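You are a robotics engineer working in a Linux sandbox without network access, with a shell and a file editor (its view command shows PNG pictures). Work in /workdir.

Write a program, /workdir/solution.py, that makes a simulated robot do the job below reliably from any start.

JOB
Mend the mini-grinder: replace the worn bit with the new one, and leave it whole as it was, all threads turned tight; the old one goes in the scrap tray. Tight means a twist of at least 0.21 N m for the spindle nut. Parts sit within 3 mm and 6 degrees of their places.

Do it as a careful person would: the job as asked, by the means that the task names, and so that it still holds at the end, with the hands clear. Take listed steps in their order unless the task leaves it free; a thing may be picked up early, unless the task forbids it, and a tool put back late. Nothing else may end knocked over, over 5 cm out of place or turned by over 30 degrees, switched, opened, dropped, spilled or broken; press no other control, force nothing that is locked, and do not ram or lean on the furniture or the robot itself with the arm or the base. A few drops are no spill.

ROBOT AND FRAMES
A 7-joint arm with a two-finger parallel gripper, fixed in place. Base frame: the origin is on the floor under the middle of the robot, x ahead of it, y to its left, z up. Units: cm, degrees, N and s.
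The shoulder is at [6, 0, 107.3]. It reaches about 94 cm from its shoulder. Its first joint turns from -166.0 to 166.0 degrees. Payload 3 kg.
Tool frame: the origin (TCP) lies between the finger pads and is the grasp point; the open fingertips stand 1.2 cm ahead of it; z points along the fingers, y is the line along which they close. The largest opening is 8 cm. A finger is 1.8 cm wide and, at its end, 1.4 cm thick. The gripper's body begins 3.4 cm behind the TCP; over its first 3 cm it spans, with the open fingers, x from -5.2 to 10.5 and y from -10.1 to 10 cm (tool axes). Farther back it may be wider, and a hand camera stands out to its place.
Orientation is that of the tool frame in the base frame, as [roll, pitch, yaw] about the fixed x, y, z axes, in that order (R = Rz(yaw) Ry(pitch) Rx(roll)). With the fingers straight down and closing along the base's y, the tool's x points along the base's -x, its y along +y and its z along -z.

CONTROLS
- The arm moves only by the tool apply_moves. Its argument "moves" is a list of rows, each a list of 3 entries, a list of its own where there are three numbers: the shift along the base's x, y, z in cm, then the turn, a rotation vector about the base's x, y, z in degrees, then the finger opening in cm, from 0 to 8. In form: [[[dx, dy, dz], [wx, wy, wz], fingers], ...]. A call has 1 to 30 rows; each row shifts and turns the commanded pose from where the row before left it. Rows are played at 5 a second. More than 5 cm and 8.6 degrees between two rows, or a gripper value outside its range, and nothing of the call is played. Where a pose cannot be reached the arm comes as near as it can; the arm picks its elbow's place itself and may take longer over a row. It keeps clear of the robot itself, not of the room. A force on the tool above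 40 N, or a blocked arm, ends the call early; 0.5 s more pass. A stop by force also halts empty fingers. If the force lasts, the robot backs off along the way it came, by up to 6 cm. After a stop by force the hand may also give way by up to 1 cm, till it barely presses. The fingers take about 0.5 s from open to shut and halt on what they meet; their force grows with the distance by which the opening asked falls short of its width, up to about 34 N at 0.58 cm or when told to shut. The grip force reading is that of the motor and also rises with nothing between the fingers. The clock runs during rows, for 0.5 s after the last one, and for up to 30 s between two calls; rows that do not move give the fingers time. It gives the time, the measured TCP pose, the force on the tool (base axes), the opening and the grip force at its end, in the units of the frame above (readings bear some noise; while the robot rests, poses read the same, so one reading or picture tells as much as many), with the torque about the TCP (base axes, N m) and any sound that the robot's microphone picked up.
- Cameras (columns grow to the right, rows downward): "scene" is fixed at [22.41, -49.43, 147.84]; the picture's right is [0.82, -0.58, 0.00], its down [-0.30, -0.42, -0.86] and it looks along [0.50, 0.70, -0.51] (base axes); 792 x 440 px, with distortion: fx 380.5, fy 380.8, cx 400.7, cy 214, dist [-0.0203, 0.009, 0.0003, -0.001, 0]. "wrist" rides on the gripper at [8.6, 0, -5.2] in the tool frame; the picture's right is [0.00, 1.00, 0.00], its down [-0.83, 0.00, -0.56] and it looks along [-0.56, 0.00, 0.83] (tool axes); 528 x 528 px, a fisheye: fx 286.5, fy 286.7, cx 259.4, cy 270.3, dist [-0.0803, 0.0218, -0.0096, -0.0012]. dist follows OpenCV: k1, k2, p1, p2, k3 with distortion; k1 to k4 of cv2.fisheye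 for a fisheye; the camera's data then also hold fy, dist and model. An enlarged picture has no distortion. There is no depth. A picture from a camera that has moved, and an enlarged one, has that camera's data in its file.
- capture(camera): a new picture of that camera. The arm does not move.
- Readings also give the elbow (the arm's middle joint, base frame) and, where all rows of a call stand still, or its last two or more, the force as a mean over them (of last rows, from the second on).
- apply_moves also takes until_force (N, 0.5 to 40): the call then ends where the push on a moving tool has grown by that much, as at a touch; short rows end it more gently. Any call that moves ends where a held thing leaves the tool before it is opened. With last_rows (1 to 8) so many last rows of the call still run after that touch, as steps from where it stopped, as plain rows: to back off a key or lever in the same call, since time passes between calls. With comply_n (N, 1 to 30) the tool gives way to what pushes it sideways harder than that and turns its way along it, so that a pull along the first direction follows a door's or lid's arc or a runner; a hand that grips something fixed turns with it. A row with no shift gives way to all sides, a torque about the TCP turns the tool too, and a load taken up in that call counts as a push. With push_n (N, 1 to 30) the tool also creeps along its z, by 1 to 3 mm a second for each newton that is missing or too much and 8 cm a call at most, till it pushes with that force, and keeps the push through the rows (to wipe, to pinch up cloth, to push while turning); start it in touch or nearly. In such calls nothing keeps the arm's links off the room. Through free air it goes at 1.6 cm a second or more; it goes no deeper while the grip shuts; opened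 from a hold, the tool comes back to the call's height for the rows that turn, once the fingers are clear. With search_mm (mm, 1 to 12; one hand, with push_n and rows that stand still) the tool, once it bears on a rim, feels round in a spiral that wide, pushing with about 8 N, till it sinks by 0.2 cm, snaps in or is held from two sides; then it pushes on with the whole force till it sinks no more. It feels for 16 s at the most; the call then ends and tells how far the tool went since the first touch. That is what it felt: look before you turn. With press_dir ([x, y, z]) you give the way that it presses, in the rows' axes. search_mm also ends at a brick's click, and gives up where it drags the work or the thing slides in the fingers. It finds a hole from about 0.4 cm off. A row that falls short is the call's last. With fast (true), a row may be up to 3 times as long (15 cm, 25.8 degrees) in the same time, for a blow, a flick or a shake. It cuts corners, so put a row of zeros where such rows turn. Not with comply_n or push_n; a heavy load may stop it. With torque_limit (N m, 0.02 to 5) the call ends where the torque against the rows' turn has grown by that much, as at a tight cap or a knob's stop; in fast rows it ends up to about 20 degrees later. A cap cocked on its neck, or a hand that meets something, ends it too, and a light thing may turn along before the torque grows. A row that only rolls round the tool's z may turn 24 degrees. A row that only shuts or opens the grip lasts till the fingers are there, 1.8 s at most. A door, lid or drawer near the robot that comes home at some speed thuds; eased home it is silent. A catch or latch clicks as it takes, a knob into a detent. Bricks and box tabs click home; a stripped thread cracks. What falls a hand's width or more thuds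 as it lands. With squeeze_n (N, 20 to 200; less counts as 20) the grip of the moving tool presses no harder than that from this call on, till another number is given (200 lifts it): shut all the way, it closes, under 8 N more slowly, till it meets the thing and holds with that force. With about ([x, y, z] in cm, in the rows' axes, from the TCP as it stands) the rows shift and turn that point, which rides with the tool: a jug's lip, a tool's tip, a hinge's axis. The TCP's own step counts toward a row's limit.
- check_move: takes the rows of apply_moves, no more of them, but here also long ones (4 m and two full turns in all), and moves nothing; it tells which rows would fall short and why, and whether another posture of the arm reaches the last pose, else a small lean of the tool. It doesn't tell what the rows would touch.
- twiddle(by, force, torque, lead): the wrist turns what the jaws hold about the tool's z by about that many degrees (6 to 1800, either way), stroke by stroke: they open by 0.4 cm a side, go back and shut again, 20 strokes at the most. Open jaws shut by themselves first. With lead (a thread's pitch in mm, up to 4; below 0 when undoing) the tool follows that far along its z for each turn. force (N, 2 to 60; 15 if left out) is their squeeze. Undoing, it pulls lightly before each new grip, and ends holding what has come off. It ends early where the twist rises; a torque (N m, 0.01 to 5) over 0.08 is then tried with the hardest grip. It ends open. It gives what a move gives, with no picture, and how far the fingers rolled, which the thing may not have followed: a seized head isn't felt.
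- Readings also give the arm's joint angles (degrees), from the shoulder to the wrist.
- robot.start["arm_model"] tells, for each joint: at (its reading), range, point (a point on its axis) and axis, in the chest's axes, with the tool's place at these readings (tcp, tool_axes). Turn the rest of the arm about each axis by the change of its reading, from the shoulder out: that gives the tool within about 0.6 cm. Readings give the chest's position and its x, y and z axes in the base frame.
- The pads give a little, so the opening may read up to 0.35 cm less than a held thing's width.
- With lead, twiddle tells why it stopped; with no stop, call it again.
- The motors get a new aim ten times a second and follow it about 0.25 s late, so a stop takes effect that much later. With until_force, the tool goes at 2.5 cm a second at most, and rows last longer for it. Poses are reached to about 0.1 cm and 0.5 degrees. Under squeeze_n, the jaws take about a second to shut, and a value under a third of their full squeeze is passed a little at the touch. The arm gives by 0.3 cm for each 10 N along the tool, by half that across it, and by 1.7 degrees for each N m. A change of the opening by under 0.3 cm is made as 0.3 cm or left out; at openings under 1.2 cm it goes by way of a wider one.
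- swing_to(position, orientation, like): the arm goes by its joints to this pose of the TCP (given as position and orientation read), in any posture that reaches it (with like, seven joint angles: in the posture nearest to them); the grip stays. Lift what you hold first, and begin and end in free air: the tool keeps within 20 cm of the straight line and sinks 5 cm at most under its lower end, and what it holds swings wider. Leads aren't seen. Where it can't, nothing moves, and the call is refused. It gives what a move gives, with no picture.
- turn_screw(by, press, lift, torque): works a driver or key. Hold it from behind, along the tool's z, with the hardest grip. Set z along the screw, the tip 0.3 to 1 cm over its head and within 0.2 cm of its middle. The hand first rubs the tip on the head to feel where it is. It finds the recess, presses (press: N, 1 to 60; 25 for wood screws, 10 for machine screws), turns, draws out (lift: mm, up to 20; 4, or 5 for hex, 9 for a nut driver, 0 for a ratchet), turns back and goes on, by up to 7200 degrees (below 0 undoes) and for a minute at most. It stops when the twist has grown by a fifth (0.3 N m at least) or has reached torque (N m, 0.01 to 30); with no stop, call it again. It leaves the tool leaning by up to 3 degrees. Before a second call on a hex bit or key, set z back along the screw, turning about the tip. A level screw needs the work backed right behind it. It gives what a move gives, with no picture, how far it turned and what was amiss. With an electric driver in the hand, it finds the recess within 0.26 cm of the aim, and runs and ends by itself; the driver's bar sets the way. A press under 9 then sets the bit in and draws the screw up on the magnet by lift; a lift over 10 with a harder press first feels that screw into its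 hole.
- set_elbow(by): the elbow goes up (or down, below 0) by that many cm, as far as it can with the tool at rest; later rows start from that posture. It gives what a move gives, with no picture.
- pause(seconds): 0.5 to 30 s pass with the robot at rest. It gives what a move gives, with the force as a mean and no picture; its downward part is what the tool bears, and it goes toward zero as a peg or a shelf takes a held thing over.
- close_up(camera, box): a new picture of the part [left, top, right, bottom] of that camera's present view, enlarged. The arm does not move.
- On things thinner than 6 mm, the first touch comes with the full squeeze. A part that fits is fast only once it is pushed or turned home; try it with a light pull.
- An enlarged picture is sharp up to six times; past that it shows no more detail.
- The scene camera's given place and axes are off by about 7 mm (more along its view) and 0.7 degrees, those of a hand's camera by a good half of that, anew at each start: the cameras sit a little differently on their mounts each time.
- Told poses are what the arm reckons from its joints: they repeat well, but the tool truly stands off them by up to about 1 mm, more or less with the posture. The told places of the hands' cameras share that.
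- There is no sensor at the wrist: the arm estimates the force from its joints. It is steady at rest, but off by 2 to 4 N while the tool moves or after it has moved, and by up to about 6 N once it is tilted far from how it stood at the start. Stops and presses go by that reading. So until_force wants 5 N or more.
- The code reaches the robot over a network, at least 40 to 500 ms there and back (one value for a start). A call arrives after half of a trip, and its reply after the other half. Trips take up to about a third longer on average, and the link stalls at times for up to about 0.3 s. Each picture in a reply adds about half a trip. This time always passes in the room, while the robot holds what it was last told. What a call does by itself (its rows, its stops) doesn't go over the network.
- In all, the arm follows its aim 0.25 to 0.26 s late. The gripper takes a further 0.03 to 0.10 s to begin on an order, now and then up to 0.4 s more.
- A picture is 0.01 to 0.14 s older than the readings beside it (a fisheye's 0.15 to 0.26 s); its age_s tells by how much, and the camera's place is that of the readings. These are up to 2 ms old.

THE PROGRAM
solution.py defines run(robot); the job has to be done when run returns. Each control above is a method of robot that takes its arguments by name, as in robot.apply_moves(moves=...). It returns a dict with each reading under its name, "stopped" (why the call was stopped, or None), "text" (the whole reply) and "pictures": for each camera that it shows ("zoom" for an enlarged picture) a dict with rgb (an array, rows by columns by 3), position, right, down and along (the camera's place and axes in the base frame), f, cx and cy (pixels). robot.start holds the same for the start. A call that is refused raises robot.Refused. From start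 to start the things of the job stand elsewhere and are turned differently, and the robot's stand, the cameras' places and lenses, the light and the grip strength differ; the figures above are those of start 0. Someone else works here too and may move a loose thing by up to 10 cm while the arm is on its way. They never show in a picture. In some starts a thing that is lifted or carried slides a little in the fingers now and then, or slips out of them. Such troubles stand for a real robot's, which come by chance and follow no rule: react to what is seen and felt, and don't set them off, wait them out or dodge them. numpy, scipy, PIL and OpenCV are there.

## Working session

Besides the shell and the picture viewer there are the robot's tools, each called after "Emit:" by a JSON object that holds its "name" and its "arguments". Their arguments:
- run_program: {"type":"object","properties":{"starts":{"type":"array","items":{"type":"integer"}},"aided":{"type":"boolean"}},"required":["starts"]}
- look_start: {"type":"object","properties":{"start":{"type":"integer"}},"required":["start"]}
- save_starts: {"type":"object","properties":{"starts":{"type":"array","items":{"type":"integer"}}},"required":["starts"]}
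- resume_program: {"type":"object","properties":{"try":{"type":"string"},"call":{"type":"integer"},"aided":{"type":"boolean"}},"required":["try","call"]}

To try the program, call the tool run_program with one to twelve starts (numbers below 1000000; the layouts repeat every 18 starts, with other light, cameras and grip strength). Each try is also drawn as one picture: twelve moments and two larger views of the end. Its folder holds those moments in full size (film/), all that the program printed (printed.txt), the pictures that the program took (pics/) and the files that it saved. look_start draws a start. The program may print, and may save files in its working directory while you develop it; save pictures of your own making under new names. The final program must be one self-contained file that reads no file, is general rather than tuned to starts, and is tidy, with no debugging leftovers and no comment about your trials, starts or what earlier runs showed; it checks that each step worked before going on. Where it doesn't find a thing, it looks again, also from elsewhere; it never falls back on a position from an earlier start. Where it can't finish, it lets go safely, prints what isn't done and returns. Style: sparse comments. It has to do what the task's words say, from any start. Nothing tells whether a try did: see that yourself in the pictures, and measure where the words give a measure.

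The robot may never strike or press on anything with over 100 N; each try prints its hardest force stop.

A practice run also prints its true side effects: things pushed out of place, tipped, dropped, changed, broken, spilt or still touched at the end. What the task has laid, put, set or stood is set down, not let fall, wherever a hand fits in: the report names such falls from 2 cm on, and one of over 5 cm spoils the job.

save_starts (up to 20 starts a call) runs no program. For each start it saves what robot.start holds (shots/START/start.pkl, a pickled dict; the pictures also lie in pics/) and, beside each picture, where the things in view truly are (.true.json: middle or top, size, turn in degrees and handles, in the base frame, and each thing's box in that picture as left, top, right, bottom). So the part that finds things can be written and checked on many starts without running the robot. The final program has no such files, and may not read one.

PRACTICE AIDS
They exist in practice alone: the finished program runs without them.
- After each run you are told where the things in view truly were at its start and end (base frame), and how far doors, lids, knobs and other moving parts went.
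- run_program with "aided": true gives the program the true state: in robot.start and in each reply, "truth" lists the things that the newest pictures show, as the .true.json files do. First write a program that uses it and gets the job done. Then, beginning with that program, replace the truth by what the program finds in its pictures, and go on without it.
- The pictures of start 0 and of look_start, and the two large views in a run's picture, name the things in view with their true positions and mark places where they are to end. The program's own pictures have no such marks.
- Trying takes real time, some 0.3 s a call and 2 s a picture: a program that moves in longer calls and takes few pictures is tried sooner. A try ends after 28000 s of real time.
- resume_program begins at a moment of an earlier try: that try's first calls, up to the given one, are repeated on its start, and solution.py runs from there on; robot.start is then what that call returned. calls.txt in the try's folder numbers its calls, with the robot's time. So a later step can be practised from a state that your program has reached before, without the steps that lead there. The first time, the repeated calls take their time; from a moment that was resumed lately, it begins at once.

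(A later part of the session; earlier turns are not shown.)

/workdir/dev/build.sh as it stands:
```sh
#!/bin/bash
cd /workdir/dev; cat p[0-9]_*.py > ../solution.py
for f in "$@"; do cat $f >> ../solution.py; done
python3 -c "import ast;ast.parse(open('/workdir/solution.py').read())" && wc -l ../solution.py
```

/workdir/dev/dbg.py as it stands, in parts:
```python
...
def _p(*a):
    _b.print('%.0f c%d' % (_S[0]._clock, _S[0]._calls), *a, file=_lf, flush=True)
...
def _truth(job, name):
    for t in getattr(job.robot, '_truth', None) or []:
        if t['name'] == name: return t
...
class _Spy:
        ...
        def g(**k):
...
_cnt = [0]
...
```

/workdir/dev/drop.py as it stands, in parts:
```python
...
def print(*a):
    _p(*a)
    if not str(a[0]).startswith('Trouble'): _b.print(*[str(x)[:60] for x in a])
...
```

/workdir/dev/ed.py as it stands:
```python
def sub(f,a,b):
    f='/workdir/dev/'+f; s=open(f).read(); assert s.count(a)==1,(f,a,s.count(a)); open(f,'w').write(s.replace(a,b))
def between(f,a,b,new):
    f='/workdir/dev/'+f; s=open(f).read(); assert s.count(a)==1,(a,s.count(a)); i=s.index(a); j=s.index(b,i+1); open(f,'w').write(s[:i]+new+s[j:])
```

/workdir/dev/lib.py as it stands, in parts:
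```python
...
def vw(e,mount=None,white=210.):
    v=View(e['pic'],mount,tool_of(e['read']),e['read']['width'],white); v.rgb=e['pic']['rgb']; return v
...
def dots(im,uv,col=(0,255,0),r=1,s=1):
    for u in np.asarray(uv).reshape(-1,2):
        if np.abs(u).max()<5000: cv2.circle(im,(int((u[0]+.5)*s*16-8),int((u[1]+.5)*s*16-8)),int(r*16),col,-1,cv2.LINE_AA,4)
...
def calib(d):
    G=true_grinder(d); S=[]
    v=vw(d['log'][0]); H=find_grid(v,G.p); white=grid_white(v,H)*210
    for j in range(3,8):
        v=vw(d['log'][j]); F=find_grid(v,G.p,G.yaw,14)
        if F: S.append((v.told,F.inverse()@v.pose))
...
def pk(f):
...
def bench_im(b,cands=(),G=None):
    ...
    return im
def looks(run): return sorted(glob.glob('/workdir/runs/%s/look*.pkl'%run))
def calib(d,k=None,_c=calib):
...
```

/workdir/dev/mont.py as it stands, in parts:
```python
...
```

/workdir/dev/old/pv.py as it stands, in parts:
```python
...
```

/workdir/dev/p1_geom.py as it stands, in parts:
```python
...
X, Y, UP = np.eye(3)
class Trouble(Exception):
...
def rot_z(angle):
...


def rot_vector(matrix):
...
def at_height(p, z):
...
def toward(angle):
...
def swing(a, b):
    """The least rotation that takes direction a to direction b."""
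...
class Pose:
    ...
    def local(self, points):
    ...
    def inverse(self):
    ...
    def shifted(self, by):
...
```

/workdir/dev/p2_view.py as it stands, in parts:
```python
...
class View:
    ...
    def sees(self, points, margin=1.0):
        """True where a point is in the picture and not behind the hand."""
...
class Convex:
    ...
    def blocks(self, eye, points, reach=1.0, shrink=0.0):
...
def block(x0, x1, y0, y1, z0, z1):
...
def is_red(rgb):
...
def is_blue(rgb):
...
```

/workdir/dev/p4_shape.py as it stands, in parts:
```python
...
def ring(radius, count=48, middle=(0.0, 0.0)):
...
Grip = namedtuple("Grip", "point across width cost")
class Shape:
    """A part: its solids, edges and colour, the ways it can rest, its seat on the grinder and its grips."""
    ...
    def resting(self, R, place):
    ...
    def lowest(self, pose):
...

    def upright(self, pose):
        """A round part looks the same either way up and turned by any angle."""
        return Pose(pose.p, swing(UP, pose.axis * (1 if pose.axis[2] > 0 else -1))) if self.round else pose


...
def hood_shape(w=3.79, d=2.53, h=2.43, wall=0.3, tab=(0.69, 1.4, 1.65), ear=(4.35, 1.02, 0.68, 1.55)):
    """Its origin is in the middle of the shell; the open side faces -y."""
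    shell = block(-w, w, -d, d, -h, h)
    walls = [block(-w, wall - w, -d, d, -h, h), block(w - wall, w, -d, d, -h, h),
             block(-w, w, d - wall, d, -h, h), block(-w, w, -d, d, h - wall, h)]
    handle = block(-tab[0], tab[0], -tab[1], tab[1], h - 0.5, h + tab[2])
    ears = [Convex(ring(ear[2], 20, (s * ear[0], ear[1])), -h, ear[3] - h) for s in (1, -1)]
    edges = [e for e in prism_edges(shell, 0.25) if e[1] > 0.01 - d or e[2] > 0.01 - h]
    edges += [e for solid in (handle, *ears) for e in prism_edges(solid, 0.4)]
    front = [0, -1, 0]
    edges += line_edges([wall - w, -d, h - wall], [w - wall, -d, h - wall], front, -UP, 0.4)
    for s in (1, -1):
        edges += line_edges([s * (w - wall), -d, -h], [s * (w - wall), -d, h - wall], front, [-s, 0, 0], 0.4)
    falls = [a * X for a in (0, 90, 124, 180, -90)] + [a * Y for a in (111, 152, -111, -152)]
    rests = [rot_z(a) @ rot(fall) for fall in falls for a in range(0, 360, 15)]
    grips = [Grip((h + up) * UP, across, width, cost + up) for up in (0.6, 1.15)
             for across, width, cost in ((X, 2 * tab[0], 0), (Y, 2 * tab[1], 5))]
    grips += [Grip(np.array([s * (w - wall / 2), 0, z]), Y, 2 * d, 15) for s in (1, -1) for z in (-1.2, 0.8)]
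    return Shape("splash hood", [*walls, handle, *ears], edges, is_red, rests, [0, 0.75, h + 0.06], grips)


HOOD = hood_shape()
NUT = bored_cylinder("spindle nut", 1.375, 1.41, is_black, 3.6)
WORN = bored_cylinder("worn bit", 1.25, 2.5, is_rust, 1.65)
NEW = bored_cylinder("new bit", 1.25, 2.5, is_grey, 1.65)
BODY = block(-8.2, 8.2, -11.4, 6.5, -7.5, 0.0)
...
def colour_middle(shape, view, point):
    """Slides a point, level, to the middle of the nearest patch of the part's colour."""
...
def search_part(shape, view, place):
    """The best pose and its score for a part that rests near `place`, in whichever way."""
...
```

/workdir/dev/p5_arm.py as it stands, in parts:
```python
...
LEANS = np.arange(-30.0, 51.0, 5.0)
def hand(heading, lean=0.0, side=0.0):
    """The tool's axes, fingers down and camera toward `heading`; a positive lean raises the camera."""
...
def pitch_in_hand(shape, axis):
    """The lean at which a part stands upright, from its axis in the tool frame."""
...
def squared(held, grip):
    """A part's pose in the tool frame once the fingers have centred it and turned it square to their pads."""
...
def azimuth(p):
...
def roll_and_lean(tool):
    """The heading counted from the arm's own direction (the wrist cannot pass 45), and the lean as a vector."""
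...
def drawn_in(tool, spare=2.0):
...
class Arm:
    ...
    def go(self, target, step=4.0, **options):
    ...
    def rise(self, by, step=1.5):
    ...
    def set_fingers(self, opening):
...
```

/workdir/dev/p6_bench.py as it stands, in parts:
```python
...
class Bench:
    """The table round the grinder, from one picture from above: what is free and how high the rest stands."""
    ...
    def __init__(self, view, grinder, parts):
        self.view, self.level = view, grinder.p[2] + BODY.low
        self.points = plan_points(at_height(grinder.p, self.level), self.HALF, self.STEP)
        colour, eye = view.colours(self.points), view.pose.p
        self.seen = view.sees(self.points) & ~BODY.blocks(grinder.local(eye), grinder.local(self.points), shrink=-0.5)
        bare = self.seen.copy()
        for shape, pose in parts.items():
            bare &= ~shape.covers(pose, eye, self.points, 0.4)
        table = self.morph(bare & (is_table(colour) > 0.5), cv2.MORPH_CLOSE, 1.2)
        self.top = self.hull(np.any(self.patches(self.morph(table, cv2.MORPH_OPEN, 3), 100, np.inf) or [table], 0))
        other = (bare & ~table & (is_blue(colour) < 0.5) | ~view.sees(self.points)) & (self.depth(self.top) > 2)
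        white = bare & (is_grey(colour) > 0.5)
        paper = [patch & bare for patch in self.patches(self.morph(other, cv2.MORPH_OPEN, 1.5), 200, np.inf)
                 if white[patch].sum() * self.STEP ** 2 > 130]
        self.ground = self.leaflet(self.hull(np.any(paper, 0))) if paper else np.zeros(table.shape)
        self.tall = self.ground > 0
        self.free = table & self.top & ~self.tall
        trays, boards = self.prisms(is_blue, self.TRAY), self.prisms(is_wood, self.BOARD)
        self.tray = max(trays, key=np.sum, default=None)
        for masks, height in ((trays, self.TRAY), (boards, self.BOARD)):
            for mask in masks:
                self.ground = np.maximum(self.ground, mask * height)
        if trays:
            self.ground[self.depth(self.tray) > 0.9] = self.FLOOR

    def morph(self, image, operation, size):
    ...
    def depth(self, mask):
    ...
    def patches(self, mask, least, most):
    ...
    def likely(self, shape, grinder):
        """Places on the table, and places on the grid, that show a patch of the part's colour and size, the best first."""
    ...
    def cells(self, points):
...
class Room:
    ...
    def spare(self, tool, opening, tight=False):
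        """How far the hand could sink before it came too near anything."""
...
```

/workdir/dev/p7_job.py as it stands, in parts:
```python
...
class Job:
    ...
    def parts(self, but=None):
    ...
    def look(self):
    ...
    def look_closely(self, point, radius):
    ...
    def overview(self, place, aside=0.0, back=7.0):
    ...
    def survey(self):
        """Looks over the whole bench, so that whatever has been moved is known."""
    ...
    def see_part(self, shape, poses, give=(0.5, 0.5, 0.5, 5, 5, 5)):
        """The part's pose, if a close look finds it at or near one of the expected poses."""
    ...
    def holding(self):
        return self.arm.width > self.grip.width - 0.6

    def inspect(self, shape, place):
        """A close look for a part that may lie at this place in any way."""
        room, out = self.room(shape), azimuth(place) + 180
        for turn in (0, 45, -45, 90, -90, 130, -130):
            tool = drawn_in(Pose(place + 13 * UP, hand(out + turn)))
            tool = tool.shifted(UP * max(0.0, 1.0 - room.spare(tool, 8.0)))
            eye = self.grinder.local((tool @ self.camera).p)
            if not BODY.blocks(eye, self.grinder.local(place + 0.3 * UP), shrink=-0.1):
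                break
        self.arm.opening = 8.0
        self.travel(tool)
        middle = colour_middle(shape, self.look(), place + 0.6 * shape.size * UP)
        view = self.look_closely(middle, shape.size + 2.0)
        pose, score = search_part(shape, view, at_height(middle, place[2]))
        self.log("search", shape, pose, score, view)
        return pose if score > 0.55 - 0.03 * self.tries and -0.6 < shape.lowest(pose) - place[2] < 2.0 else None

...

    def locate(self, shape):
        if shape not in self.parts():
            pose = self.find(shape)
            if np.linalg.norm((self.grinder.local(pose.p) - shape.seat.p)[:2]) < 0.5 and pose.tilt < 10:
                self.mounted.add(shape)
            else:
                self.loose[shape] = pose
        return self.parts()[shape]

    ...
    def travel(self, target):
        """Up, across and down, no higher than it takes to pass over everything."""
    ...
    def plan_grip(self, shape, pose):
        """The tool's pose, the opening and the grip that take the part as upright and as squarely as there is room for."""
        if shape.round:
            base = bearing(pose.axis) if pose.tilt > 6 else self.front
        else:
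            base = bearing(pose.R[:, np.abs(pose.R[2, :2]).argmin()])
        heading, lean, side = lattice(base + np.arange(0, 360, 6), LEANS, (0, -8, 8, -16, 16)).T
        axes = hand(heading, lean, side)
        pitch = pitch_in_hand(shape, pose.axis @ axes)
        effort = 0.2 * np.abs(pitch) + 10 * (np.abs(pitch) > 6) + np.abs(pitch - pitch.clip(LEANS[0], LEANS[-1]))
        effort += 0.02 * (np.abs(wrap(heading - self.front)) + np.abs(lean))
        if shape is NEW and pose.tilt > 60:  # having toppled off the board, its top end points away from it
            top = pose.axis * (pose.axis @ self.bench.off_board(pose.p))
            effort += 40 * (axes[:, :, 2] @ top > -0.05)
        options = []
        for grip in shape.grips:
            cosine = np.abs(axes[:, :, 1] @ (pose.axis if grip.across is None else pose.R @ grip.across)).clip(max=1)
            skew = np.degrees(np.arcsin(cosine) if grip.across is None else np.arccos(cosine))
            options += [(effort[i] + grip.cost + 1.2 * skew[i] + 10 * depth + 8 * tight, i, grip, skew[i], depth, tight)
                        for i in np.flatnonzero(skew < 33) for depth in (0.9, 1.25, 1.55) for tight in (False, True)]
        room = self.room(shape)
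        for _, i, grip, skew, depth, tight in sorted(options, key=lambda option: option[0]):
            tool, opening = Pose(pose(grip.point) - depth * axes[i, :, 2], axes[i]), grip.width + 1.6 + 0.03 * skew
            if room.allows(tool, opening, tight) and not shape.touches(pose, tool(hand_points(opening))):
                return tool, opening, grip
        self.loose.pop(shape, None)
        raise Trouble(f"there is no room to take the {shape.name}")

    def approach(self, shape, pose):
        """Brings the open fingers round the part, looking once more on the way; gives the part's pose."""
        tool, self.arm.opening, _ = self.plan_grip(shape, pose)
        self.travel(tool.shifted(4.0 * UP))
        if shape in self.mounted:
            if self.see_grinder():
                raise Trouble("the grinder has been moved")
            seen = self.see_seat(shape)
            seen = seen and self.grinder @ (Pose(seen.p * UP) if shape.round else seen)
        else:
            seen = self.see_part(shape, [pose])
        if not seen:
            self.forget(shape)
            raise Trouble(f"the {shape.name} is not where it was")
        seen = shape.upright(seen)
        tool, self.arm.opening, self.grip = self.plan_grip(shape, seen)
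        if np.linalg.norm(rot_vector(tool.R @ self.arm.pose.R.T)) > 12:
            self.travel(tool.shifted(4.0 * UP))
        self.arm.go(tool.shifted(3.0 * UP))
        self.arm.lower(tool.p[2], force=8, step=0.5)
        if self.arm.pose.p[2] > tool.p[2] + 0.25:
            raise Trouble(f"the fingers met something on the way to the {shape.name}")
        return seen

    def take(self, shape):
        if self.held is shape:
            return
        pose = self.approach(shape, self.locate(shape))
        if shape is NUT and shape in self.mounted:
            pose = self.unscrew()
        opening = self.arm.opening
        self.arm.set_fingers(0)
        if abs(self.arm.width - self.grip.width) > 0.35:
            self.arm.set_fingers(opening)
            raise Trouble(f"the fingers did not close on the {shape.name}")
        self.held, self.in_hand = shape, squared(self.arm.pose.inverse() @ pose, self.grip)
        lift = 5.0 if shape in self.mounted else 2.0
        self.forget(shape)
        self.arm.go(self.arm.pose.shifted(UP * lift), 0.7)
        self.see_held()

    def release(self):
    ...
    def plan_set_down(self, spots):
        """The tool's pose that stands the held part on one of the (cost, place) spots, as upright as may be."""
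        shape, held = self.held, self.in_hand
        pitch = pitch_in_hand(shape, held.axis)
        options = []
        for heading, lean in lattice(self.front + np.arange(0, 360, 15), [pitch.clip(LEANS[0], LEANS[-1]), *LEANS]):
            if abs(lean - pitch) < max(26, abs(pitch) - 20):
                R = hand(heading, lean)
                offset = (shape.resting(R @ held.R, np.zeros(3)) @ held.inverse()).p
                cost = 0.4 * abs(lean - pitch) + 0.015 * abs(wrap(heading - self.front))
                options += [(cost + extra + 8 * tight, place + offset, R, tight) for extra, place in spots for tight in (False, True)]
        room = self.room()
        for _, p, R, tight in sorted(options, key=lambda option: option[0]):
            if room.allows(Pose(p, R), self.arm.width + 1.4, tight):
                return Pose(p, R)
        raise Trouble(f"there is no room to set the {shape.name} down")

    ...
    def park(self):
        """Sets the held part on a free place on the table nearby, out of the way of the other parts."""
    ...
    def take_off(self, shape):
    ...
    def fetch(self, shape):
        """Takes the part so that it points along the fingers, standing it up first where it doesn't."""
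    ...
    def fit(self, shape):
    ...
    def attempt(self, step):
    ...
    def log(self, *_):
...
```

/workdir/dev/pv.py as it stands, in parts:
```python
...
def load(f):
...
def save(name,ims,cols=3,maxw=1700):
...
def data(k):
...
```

View /workdir/pics/m.png

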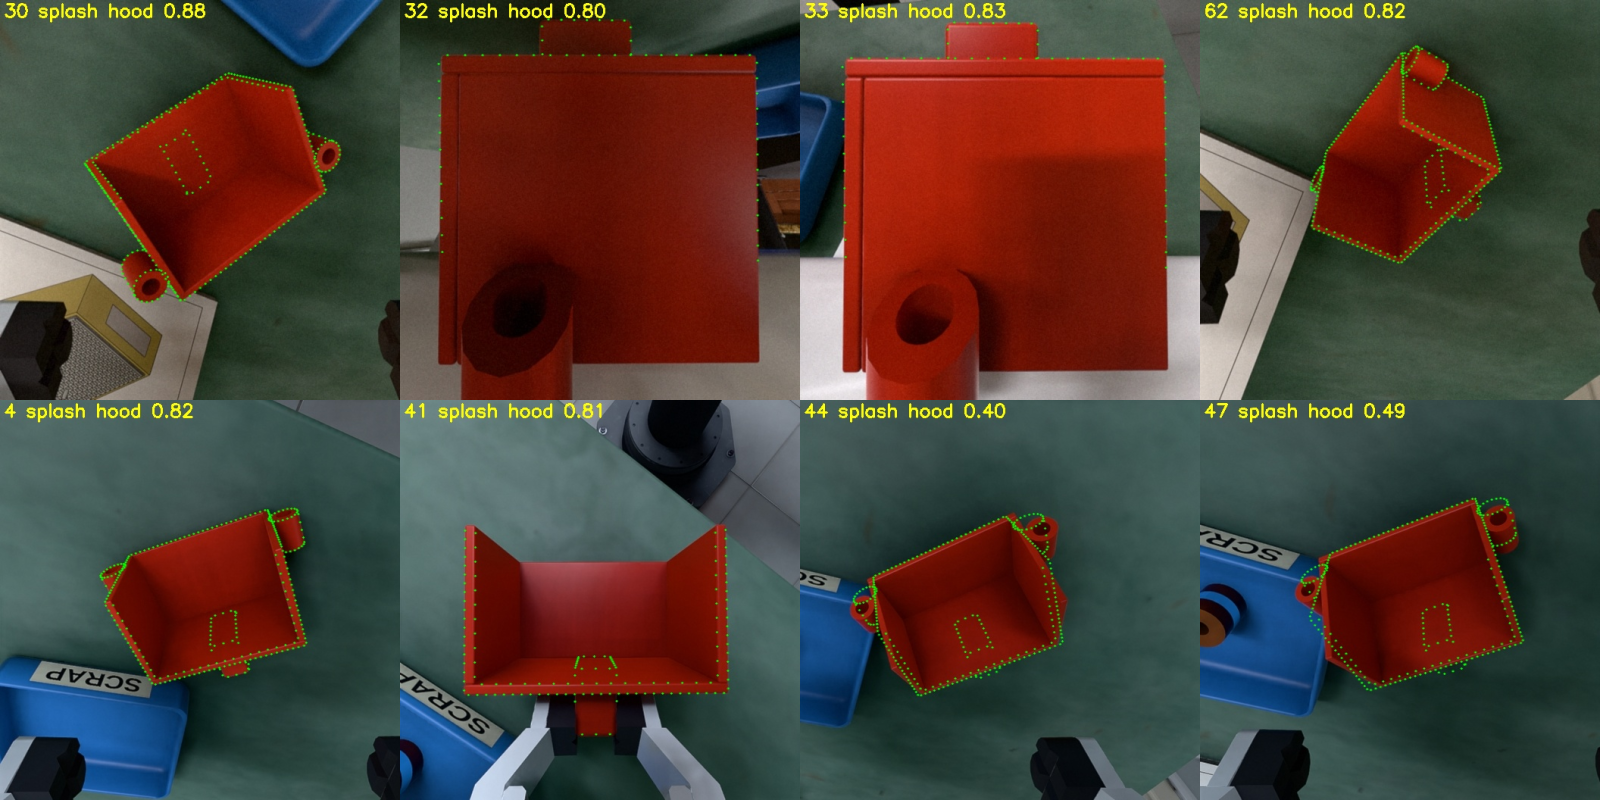

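```bash
cd /workdir/dev; python3 - <<'E'
from lib import *
from scipy.spatial import ConvexHull
P=HOOD.corners; H=ConvexHull(P); A={}
for s,e in zip(H.simplices,H.equations):
    k=tuple(np.round(e[:3],2)+0.0); A[k]=A.get(k,0)+np.linalg.norm(np.cross(P[s[1]]-P[s[0]],P[s[2]]-P[s[0]]))/2
for k,a in sorted(A.items(),key=lambda x:-x[1])[:14]: print(np.array(k),round(a,1),rot_vector(swing(np.array(k),-UP)).round())
v,d=pk('021_start45/fit047'); print([t for t in d['truth'] if 'hood' in t['name']])
E
python3 mont.py 021_start53:24,34 021_start48:45,31 021_start37:17,34,11,16
```

```text
[ 0.  0. -1.] 45.1 [0. 0. 0.]
[ 0. -1.  0.] 36.8 [90.  0.  0.]
[0. 1. 0.] 36.8 [-90.   0.   0.]
[0.47 0.   0.88] 13.8 [  0. 152.   0.]
[-0.47  0.    0.88] 13.8 [  -0. -152.   -0.]
[-0.94 -0.34  0.  ] 11.4 [ 31. -85.   0.]
[ 0.94 -0.34  0.  ] 11.4 [31. 85.  0.]
[ 0.   -0.83  0.57] 9.0 [124.   0.   0.]
[0.   0.83 0.57] 9.0 [-124.   -0.   -0.]
[0.94 0.   0.35] 8.9 [  0. 110.   0.]
[-0.94  0.    0.35] 8.9 [  -0. -110.   -0.]
[0.71 0.71 0.  ] 5.0 [-64.  64.   0.]
[-0.71  0.71  0.  ] 5.0 [-64. -64.   0.]
[0. 0. 1.] 3.9 [0. 0. 0.]
[{'name': 'splash hood', 'centre': [31.3, 64.9, 76.1], 'size': [10.1, 5.1, 6.7], 'yaw': 0.0, 'tilt': 120, 'foot_top_z': [72.0, 80.3]}]
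```

View /workdir/pics/m.png

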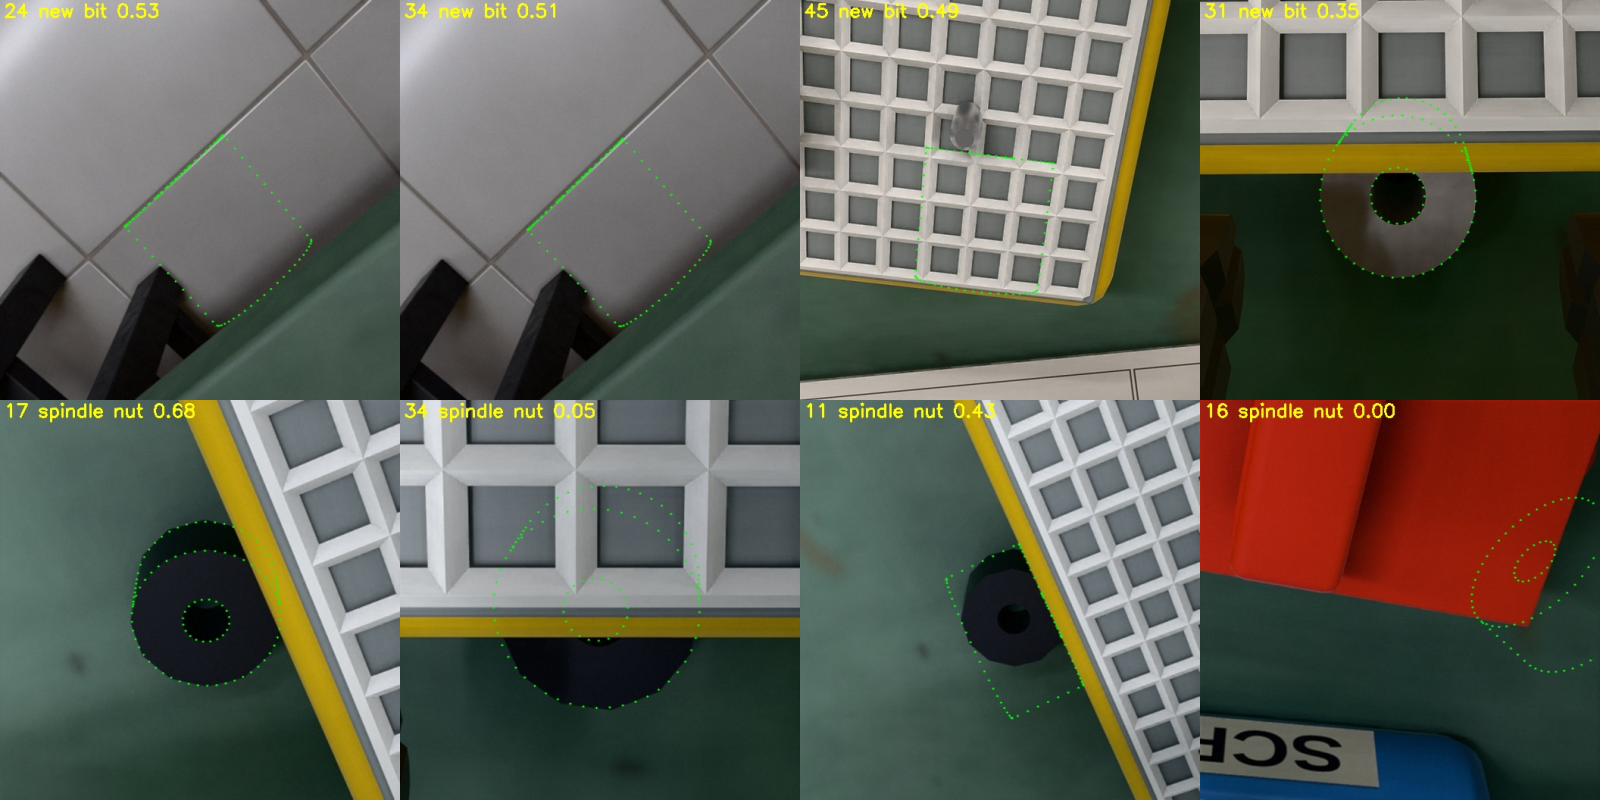

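```bash
cd /workdir/dev; python3 - <<'E'
from ed import *
sub('p4_shape.py','''    handle = block(-tab[0], tab[0], -tab[1], tab[1], h - 0.5, h + tab[2])''','''    handle = block(-tab[0], tab[0], -tab[1], tab[1], h - 0.2, h + tab[2])''')
sub('p4_shape.py','(0, 90, 124, 180, -90)]','(0, 90, -90, 124, -124, 180)]')
sub('p4_shape.py','''    return Shape("splash hood"''','''    grips += [Grip(np.array([s * (w - wall / 2), y, z]), X, wall, 20) for s in (1, -1) for y, z in ((-1.4, -1.3), (0.5, -1.7))]
    return Shape("splash hood"''')
sub('p4_shape.py','''    def upright(self, pose):''','''    def unrest(self, R):
        """By how many degrees the part would tip if it were let go like this."""
        return 0.0 if self.round else np.degrees(np.arccos(min(1.0, max(rest[2] @ R[2] for rest in self.rests))))

    def upright(self, pose):''')
sub('p7_job.py','''        return self.arm.width > self.grip.width - 0.6
''','''        return self.arm.width > max(self.grip.width - 0.6, 0.12)
''')
sub('p7_job.py','''        if abs(self.arm.width - self.grip.width) > 0.35:
            self.arm.set_fingers(opening)
''','''        if abs(self.arm.width - self.grip.width) > 0.35 or not self.holding():
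            self.arm.set_fingers(opening)
            self.loose.pop(shape, None)
''')
between('p7_job.py','        pitch = pitch_in_hand(shape, held.axis)\n','        room = self.room()\n','''        options = []
        for lean in [pitch_in_hand(shape, held.axis).clip(LEANS[0], LEANS[-1]), *LEANS]:
            left = shape.upright(Pose(UP, hand(0, lean)) @ held)
            risk = 0.4 * left.tilt + (left.tilt > 35) * (20 + 1.5 * shape.unrest(left.R))
            for turn in range(-180, 180, 15):
                R = hand(self.front + turn, lean)
                offset = (shape.resting(R @ held.R, np.zeros(3)) @ held.inverse()).p
                options += [(risk + 0.015 * abs(turn) + cost + 8 * tight, place + offset, R, tight)
                            for cost, place in spots for tight in (False, True)]
''')
between('p7_job.py','    def inspect(self','    def locate(self','''    def hidden(self, tool, place, radius):
        """The share of a ring round this place that the grinder hides from the camera."""
        eye, around = (tool @ self.camera).p, place + np.c_[ring(radius), np.full(48, 0.3)]
        return BODY.blocks(self.grinder.local(eye), self.grinder.local(around)).mean()

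    def inspect(self, shape, place):
        """A close look for a part that may lie at this place in any way."""
        room = self.room(shape)
        tools = [drawn_in(Pose(place + 13 * UP, hand(azimuth(place) + 180 + turn))) for turn in (0, 45, -45, 90, -90, 130, 170)]
        tools = [tool.shifted(UP * max(0.0, 1.0 - room.spare(tool, 8.0))) for tool in tools]
        self.arm.opening = 8.0
        self.travel(min(tools, key=lambda tool: self.hidden(tool, place, 0.8 * shape.size)))
        middle = colour_middle(shape, self.look(), place + 0.6 * shape.size * UP)
        view = self.look_closely(middle, shape.size + 2.0)
        pose, score = search_part(shape, view, at_height(middle, place[2]))
        self.log("search", shape, pose, score, view)
        return pose if score > (0.58 if self.tries < 4 else 0.5) and -0.6 < shape.lowest(pose) - place[2] < 2.0 else None

    def find(self, shape):
        """Looks for a part on the bench, from one place after another."""
        bench = self.bench
        ruled_out = [pose.p for other, pose in self.loose.items() if other.round]
        for aside, back in ((18, 5), (-18, 5), (0, -8), (0, 22), (None, None)):
            on_table, on_grid = ([p for p in places if all(np.linalg.norm(p - q) > 2.2 for q in ruled_out)]
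                                 for places in bench.likely(shape, self.grinder))
            for place in on_table[:1] + on_grid[:1] + on_table[1:3]:
                pose = self.inspect(shape, place)
                if pose:
                    return pose
                ruled_out.append(place)
            if aside is not None:
                self.overview(self.grinder.p, aside, back)
                bench = Bench(self.look(), self.grinder, self.parts())
        raise Trouble(f"the {shape.name} was not found")

''')
sub('p7_job.py','''        else:
            seen = self.see_part(shape, [pose])
''','''        elif self.hidden(self.arm.pose, foot, 0.8 * shape.size) > 0.2:
            seen = self.inspect(shape, foot)
        else:
            seen = self.see_part(shape, [pose])
''')
sub('p7_job.py','''        tool, self.arm.opening, _ = self.plan_grip(shape, pose)
''','''        tool, self.arm.opening, _ = self.plan_grip(shape, pose)
        foot = at_height(pose.p, shape.lowest(pose))
''')
sub('p7_job.py','''        if np.linalg.norm(rot_vector(tool.R @ self.arm.pose.R.T)) > 12:''','''        if np.linalg.norm(rot_vector(tool.R @ self.arm.pose.R.T)) > 12 or np.linalg.norm(tool.p - self.arm.pose.p) > 5:''')
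E
cat >> lib.py <<'E'
def desc(tool): return 'roll %d lean %d side %d'%(roll_and_lean(tool)[0],np.degrees(np.arcsin(tool.R[2,0])),np.degrees(np.arcsin(tool.R[2,1])))
def job_at(run,call):
    """Job with the bench of the last overview before this call"""
    for f in looks(run)[::-1]:
        if int(f[-7:-4])<=call:
            v,d=pk(f)
            if d['grinder'] and v.tool.p[2]>103: break
    class R: start=dict(position=list(v.tool.p),orientation=[180,0,0],width=8,**{'joint angles':[0]*7})
    j=Job(R); j.grinder=d['grinder']; j.mounted=set(); j.loose=dict(d['parts']); j.bench=Bench(v,j.grinder,d['parts']); j.arm.pose=v.tool; j.camera=v.tool.inverse()@v.pose
    return j
def trial(j,S,p):
    try:
        j.held=None; tool,op,g=j.plan_grip(S,p); m=desc(tool)+' g%d'%([x is g for x in S.grips].index(True))
        j.held=S; j.in_hand=squared(tool.inverse()@p,g); j.arm.pose=tool; j.arm.width=g.width
        j.set_down=lambda spots,g: j.__dict__.update(T=j.plan_set_down(spots))
        j.park(); T=j.T; q=S.upright(T@j.in_hand); j.held=None
        return q,m+' > %s tilt %d unrest %d'%(desc(T),q.tilt,S.unrest(q.R))
    except Trouble as e: return None,str(e)
E
cat > t17.py <<'E'
from lib import *
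j=job_at('021_start38',492); v,d=pk('021_start38/fit062'); print(trial(j,HOOD,d['pose'])[1])
v,d=pk('021_start45/fit047'); p,s=search_part(HOOD,v,at_height(d['pose'].p,73.05)); print(p.tilt,s)
print(trial(job_at('021_start45',385),HOOD,p)[1])
for f in HOOD.rests[::24][1:]:
  for yaw in (0,130):
    p=HOOD.resting(rot_z(yaw)@f,at_height([48,14],j.bench.level)); out=[]
    for _ in range(4):
        p,m=trial(j,HOOD,p); out.append(m.split(' g')[-1].replace('roll','r').replace('lean','l').replace('side','s'))
        if p is None or p.tilt<35: break
    print(rot_vector(f).round(),' | '.join(out))
E
python3 t17.py
```

```text
there is no room to take the splash hood
120.52454944402236 0.9038905580088601
roll 365 lean -30 side 13 g10 > roll 171 lean 0 side 0 tilt 88 unrest 1
[90.  0.  0.] 2 > r 200 l 49 s 0 tilt 10 unrest 9
[90.  0.  0.] 2 > r 200 l -29 s 0 tilt 9 unrest 9
[-90.   0.   0.] 8 > r 205 l -29 s 0 tilt 15 unrest 14
[-90.   0.   0.] 2 > r 200 l 49 s 0 tilt 10 unrest 9
[124.   0.   0.] 8 > r 203 l 0 s 0 tilt 90 unrest 0 | 2 > r 200 l 49 s 0 tilt 10 unrest 10
[124.   0.   0.] 2 > r 198 l 14 s 0 tilt 89 unrest 1 | 2 > r 198 l -29 s 0 tilt 14 unrest 14
[-124.   -0.   -0.] 8 > r 204 l 14 s 0 tilt 89 unrest 1 | 2 > r 198 l -29 s 0 tilt 14 unrest 14
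[-124.   -0.   -0.] 8 > r 166 l 5 s 0 tilt 89 unrest 0 | 2 > r 200 l 49 s 0 tilt 8 unrest 8
[180.   0.   0.] 4 > r 200 l -19 s 0 tilt 109 unrest 0 | 3 > r 198 l -29 s 0 tilt 29 unrest 29
[180.   0.   0.] 6 > r 203 l -19 s 0 tilt 109 unrest 1 | 3 > r 200 l -29 s 0 tilt 30 unrest 29
[  0. 111.   0.] 3 > r 199 l -29 s 0 tilt 31 unrest 31
[  0. 111.   0.] 6 > r 202 l -29 s 0 tilt 31 unrest 31
[  0. 152.   0.] 6 > r 200 l 10 s 0 tilt 111 unrest 0 | 3 > r 198 l -29 s 0 tilt 31 unrest 31
[  0. 152.   0.] 6 > r 200 l 19 s 0 tilt 111 unrest 0 | 3 > r 200 l 49 s 0 tilt 32 unrest 31
[  -0. -111.   -0.] 4 > r 202 l -29 s 0 tilt 31 unrest 31
[  -0. -111.   -0.] 3 > r 199 l -29 s 0 tilt 31 unrest 31
[  -0. -152.   -0.] 4 > r 200 l 10 s 0 tilt 111 unrest 0 | 3 > r 200 l 49 s 0 tilt 32 unrest 31
[  -0. -152.   -0.] 4 > r 200 l 10 s 0 tilt 111 unrest 0 | 3 > r 198 l -29 s 0 tilt 31 unrest 31
```

```bash
cd /workdir/dev; python3 - <<'E'
from lib import *
j=job_at('021_start38',492); v,d=pk('021_start38/fit062'); p=d['pose']
im=bench_im(j.bench,[p.p]); dots(im,j.bench.cells(p(HOOD.corners))*2,(0,255,255),.7)
h=np.clip(j.room().exact-j.bench.level,0,25)*10; save('m',[im,cv2.resize(h.astype(np.uint8),None,fx=2,fy=2)],2,1100)
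E
```

```text
(no output)
```

View /workdir/pics/m.png

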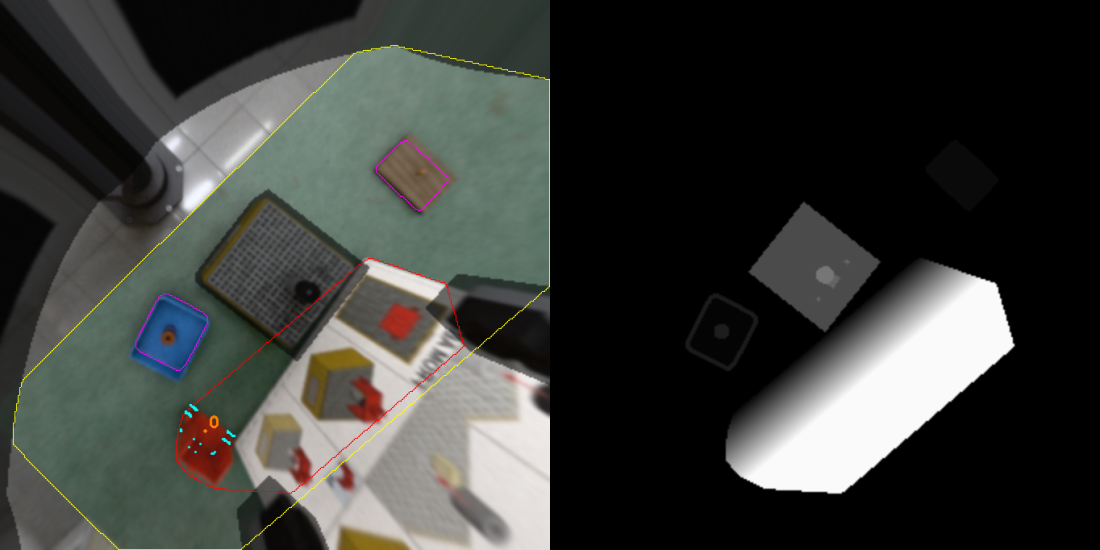

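```bash
cd /workdir/dev; cat > t18.py <<'E'
from lib import *
import sys,pickle
out={}
for k in range(18,36):
    d=data(k); X_,H,white=calib(d,k); v=vw(d['log'][0],X_,white)
    out[k]=Bench(v,H,{s:H@s.seat for s in (HOOD,NUT,WORN)}).ground
if sys.argv[1]=='save': pickle.dump(out,open('/tmp/ground.pkl','wb'))
else:
    old=pickle.load(open('/tmp/ground.pkl','rb'))
    print(' '.join('%d:%.2f/%.1f'%(k,((old[k]>0)&(out[k]>0)).sum()/((old[k]>0)|(out[k]>0)).sum(),np.percentile((old[k]-out[k])[(old[k]>3)&(old[k]<20)],95)) for k in out))
E
python3 t18.py save; python3 - <<'E'
from ed import *
sub('p6_bench.py','''        other = (bare & ~table & (is_blue(colour) < 0.5) | ~view.sees(self.points)) & (self.depth(self.top) > 2)
''','''        other = bare & ~table & (is_blue(colour) + is_red(colour) < 0.5) | ~view.sees(self.points)
        other = self.morph(other & (self.depth(self.top) > 2), cv2.MORPH_OPEN, 3.6)
''')
sub('p6_bench.py','''        paper = [patch & bare for patch in self.patches(self.morph(other, cv2.MORPH_OPEN, 1.5), 200, np.inf)
                 if white[patch].sum() * self.STEP ** 2 > 130]''','''        paper = [patch & bare for patch in self.patches(other, 150, np.inf) if white[patch].sum() * self.STEP ** 2 > 110]''')
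E
python3 t18.py cmp; python3 t17.py | head -1
```

```text
18:0.99/0.0 19:1.00/0.0 20:0.97/2.9 21:0.98/2.9 22:1.00/0.1 23:1.00/0.9 24:0.99/0.4 25:0.99/0.0 26:1.00/0.0 27:0.99/0.6 28:0.99/0.4 29:1.00/0.5 30:0.99/0.2 31:0.99/0.1 32:1.00/0.1 33:0.99/0.1 34:1.00/0.1 35:0.99/0.4
roll 235 lean 50 side 0 g10 > roll 133 lean -29 side 0 tilt 10 unrest 10
```

```bash
cd /workdir/dev; python3 - <<'E'
from lib import *
old=pickle.load(open('/tmp/ground.pkl','rb')); ims=[]
for k in (20,21):
    d=data(k); X_,H,white=calib(d,k); v=vw(d['log'][0],X_,white)
    b=Bench(v,H,{s:H@s.seat for s in (HOOD,NUT,WORN)}); im=bench_im(b)
    for g,c in ((old[k],(0,255,255)),(b.ground,(255,128,0))):
        cs,_=cv2.findContours(cv2.resize((g>8).astype(np.uint8),None,fx=2,fy=2,interpolation=0),cv2.RETR_LIST,cv2.CHAIN_APPROX_NONE); cv2.drawContours(im,cs,-1,c,1)
    ims.append(im[150:,150:])
save('m',ims,2,1100)
E
```

```text
(no output)
```

View /workdir/pics/m.png

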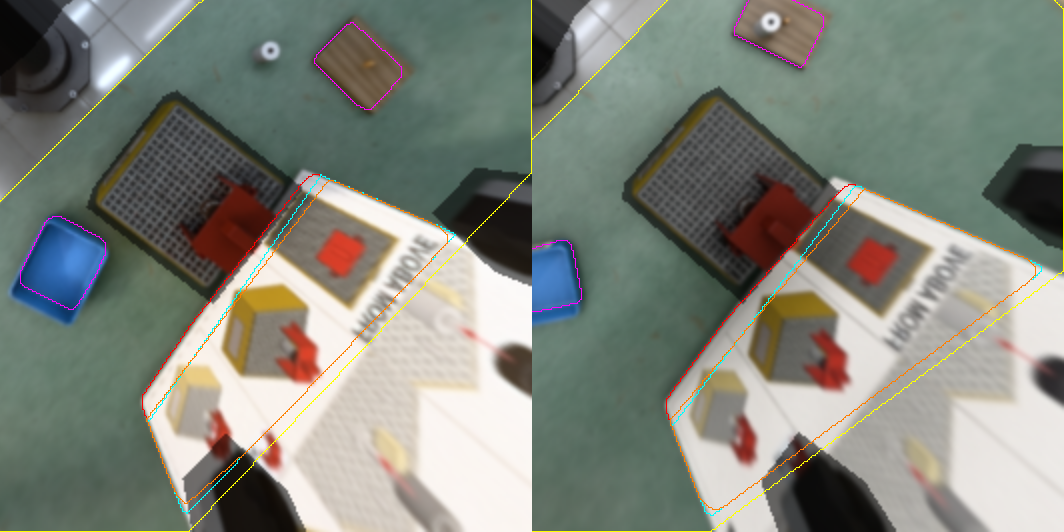

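```bash
cd /workdir/dev; cat > e9.py <<'E'

def print(*a): _p(*a)
def run(robot):
    spy = _Spy(robot); job = Job(spy); arm = job.arm
    rng = np.random.default_rng(int(robot.start['pictures']['scene']['rgb'].sum()))
    _cnt[0] = -100
    job.attempt(job.get_bearings); job.attempt(lambda: job.locate(NEW)); job.attempt(lambda: job.take_off(HOOD))
    try:
      for k in range(4):
        if not job.attempt(lambda: job.fetch(NEW)): break
        G = job.grinder
        spot = [rng.uniform(-6, 6), rng.uniform(-8, -3.5)] if k % 2 else [rng.choice([-1, 1]) * rng.uniform(3.2, 6), rng.uniform(-2, -1)]
        job.travel(Pose(G([*spot, rng.uniform(4, 6.5)]), hand(job.front + rng.uniform(-40, 40), 50 if k > 1 else 0)))
        job.release(); arm.rise(4); job.survey()
        t = _truth(job, 'new bit'); _p('TRUE', t, G.local(t['centre']))
        level = G.p[2] if t['centre'][2] > G.p[2] else job.bench.level
        job.inspect(NEW, at_height(t['centre'], level) + np.r_[rng.normal(0, .4, 2), 0])
        t = _truth(job, 'new bit')
        job.loose[NEW] = Pose(np.array(t['centre']) + [0, .05, .1], swing(UP, toward(t['yaw'] - 90)) if 45 < t['tilt'] < 135 else None)
      job.attempt(lambda: job.take_off(NEW))
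      for k in range(2):
        if not job.attempt(lambda: job.fetch(HOOD)): break
        tool = job.plan_set_down([(0, at_height(job.arm.pose.p, job.bench.level))])
        job.travel(Pose(tool.p + 6 * UP, hand(tool.yaw + 0, 50))); arm.go(Pose(arm.pose.p, hand(tool.yaw, 50, rng.uniform(-30, 30))))
        job.release(); arm.rise(4); _p('DROPPED')
      _b.print(job.attempt(lambda: job.fit(HOOD)))
    except Exception as e:
        import traceback; _p(traceback.format_exc()); _b.print(repr(e))
E
./build.sh dbg.py e9.py
```

```text
1538 ../solution.py
```

Emit:
{"name": "run_program", "arguments": {"starts": [54,55,56,59,61], "aided": true}}

```text
start 54: the program ran to its end; ended at 227 s after 174 calls; force stops 0; side effects: mini bit is still touched; mini nut is still touched; picture: runs/022_start54/film.png
truly, at the start (base frame, cm): mini-grinder middle [49.7, 46.2, 78.8], turned -66.0 degrees; new bit middle [66.5, 35.7, 74.2], turned 137.0 degrees; splash hood middle [52.6, 47.5, 83.9], turned -66.0 degrees; spindle nut middle [51.9, 47.1, 84.1], turned -66.0 degrees; worn bit middle [51.9, 47.1, 82.1], turned -66.0 degrees; mini scrap top [36.5, 64.6, 73.4], turned -57.0 degrees
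truly, at the end (base frame, cm): mini-grinder middle [49.7, 46.2, 78.8], turned -66.0 degrees; new bit middle [44.6, 49.7, 85.3], turned -179.0 degrees; splash hood middle [51.2, 27.5, 76.3], turned -65.0 degrees; worn bit middle [51.9, 47.2, 82.1], turned -66.0 degrees; mini scrap top [36.5, 64.6, 73.4], turned -57.0 degrees; scrap tray middle [36.5, 64.6, 74.4], turned -57.0 degrees; grinder leaflet middle [66.9, 69.4, 86.3], turned -33.0 degrees; spares board middle [65.0, 21.1, 74.0], turned -56.0 degrees
Trouble("a move was stopped: stopped in row 2: the force on the tool changed by as much as was asked; the commanded pose now lies on the row's line, as far along as the tool got")

start 55: the program ran to its end; ended at 93 s after 75 calls; force stops 0; side effects: mini bit is still touched; mini nut is still touched; picture: runs/022_start55/film.png
truly, at the start (base frame, cm): mini-grinder middle [44.2, 28.3, 78.8], turned -41.0 degrees; new bit middle [64.9, 20.4, 74.2], turned 173.0 degrees; splash hood middle [46.3, 30.7, 83.9], turned -41.0 degrees; worn bit middle [45.8, 30.1, 82.1], turned -41.0 degrees; mini scrap top [37.1, 47.7, 73.4], turned -37.0 degrees; scrap tray middle [37.1, 47.7, 74.4], turned -37.0 degrees
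truly, at the end (base frame, cm): mini-grinder middle [44.2, 28.3, 78.8], turned -41.0 degrees; new bit middle [47.6, 26.9, 85.1], turned 141.0 degrees; splash hood middle [28.2, 37.8, 76.3], turned -41.0 degrees; spindle nut middle [45.8, 30.1, 84.1], turned -41.0 degrees; worn bit middle [45.8, 30.1, 82.1], turned -41.0 degrees; mini scrap top [37.1, 47.7, 73.4], turned -37.0 degrees; scrap tray middle [37.1, 47.7, 74.4], turned -37.0 degrees; grinder leaflet middle [65.7, 48.2, 86.3], turned -44.0 degrees; spares board middle [70.5, 11.9, 74.0], turned -30.0 degrees
Trouble("a move was stopped: stopped in row 3: the force on the tool changed by as much as was asked; the commanded pose now lies on the row's line, as far along as the tool got")

start 56: the program ran to its end; ended at 298 s after 220 calls; force stops 0; side effects: mini hood is still touched; picture: runs/022_start56/film.png
truly, at the start (base frame, cm): mini-grinder middle [42.5, 34.6, 78.8], turned -52.0 degrees; new bit middle [54.9, 15.7, 74.2], turned 61.0 degrees; splash hood middle [45.0, 36.5, 83.9], turned -52.0 degrees; spindle nut middle [44.4, 36.1, 84.1], turned -52.0 degrees; worn bit middle [44.4, 36.1, 82.1], turned -52.0 degrees; mini scrap top [25.3, 46.8, 73.4], turned -63.0 degrees; scrap tray middle [25.3, 46.8, 74.4], turned -63.0 degrees
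truly, at the end (base frame, cm): mini-grinder middle [42.5, 34.6, 78.8], turned -52.0 degrees; new bit middle [50.0, 16.6, 74.2], turned -79.0 degrees; splash hood middle [25.2, 63.6, 88.4], turned -52.0 degrees; spindle nut middle [44.4, 36.1, 84.1], turned -52.0 degrees; worn bit middle [44.4, 36.1, 82.1], turned -52.0 degrees; mini scrap top [25.3, 46.8, 73.4], turned -63.0 degrees; scrap tray middle [25.3, 46.8, 74.4], turned -63.0 degrees; grinder leaflet middle [56.9, 55.6, 86.3], turned -55.0 degrees
Trouble('a move fell short')

start 59: the program ran to its end; ended at 85 s after 71 calls; force stops 0; side effects: none; picture: runs/022_start59/film.png
truly, at the start (base frame, cm): mini-grinder middle [66.9, 40.7, 78.8], turned -57.0 degrees; new bit middle [69.2, 22.3, 74.2], turned 74.0 degrees; splash hood middle [69.6, 42.4, 83.9], turned -57.0 degrees; spindle nut middle [68.9, 42.0, 84.1], turned -57.0 degrees; worn bit middle [68.9, 42.0, 82.1], turned -57.0 degrees; mini scrap top [45.9, 62.1, 73.4], turned -44.0 degrees
truly, at the end (base frame, cm): mini-grinder middle [66.9, 40.7, 78.8], turned -57.0 degrees; new bit middle [68.7, 22.5, 74.2], turned 87.0 degrees; splash hood middle [45.1, 43.4, 76.3], turned -57.0 degrees; spindle nut middle [68.9, 42.0, 84.1], turned -57.0 degrees; worn bit middle [68.9, 42.0, 82.1], turned -57.0 degrees; mini scrap top [45.9, 62.1, 73.4], turned -44.0 degrees; spares board middle [83.2, 28.5, 74.0], turned -71.0 degrees; grinder leaflet middle [82.0, 61.4, 86.3], turned -40.0 degrees
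Trouble('a move was stopped: stopped in row 3: the held thing left the tool; the commanded pose is now the measured one')

start 61: the program ran to its end; ended at 155 s after 123 calls; force stops 0; side effects: mini bit is still touched; picture: runs/022_start61/film.png
truly, at the start (base frame, cm): mini-grinder middle [50.4, 47.0, 78.8], turned -54.0 degrees; new bit middle [67.5, 37.7, 75.2], turned 62.0 degrees; splash hood middle [52.9, 48.9, 83.9], turned -54.0 degrees; spindle nut middle [52.3, 48.4, 84.1], turned -54.0 degrees; worn bit middle [52.3, 48.4, 82.1], turned -54.0 degrees; mini scrap top [32.6, 66.8, 73.4], turned -51.0 degrees; spares board middle [64.7, 37.6, 74.0], turned -56.0 degrees
truly, at the end (base frame, cm): mini-grinder middle [50.4, 47.0, 78.8], turned -54.0 degrees; new bit middle [48.6, 48.4, 87.7], turned 165.0 degrees; splash hood middle [68.4, 22.4, 76.3], turned -54.0 degrees; spindle nut middle [52.3, 48.4, 84.1], turned -54.0 degrees; worn bit middle [52.3, 48.4, 82.1], turned -54.0 degrees; mini scrap top [32.6, 66.8, 73.4], turned -51.0 degrees; spares board middle [64.7, 37.6, 74.0], turned -56.0 degrees; scrap tray middle [32.6, 66.8, 74.4], turned -51.0 degrees; grinder leaflet middle [67.6, 76.8, 86.3], turned -45.0 degrees
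Trouble('a move fell short')
```

```bash
cd /workdir/runs; grep -h "out of reach" 022_start*/log.txt | cut -c1-230; for s in 54 56 61; do grep -E "TRUE|search|Trouble" 022_start$s/log.txt | sed -E "s/\{.*'tilt': ([0-9]+).*\}/tilt \1/" | cut -d' ' -f2- | cut -c1-90 | tail -n +2; done
```

```text
298 c220 apply_moves [26.83, 64.8, 90.68] ['out of reach, approached as far as the arm can: row 7 (row 7: the arm is stretched; short by 0.1 cm and 5.0 degrees)']
155 c123 apply_moves [48.83, 49.03, 88.31] ['out of reach, approached as far as the arm can: row 9 (row 9: the arm is stretched; short by 0.8 cm and 6.0 degrees)']
c80 TRUE tilt 0 [-4.11 -1.92  1.18]
c84 #7 search new bit [48.22 49.76 82.24] tilt 82 s0.38 err [-0.28 -0.34  0.44]
c105 TRUE tilt 0 [ 2.97 -6.66  1.18]
c109 #10 search new bit [47.24 41.83 82.  ] tilt 0 s0.51 err [0.14 0.13 0.2 ]
c130 TRUE tilt 90 [ 3.64 -1.03  1.28]
c134 #13 search new bit [53.27 43.05 82.31] tilt 87 s0.41 err [ 0.77 -0.35  0.41]
   raise Trouble(f"a move was stopped: {stopped}")
a move was stopped: stopped in row 2: the force on the tool changed by as much as was aske
c78 TRUE tilt 0 [ 5.01 -1.55  1.13]
c82 #7 search new bit [46.08 31.13 82.  ] tilt 0 s0.50 err [-0.02  0.03  0.2 ]
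c103 TRUE tilt 0 [ 0.43 -6.99  1.13]
c107 #10 search new bit [38.93 31.37 82.06] tilt 0 s0.49 err [-0.07 -0.03  0.26]
c127 TRUE tilt 90 [ 4.91 -1.35  1.23]
c131 #13 search new bit [46.12 31.27 81.95] tilt 90 s0.49 err [-0.08 -0.03  0.05]
c179 TRUE tilt 90 [-4.76 -6.01  1.23]
c183 #19 search new bit [36.2  35.13 84.87] tilt 88 s0.32 err [-0.4  -0.97  2.97]
   raise Trouble("a move fell short")
a move fell short
c80 TRUE tilt 0 [ 3.39 -1.56  1.24]
c84 #7 search new bit [52.88 44.58 82.18] tilt 2 s0.44 err [-0.12 -0.12  0.38]
c105 TRUE tilt 0 [ 3.8  -4.43  1.24]
c109 #10 search new bit [50.89 42.71 81.9 ] tilt 0 s0.50 err [-0.01  0.01  0.1 ]
   raise Trouble("a move fell short")
a move fell short
```

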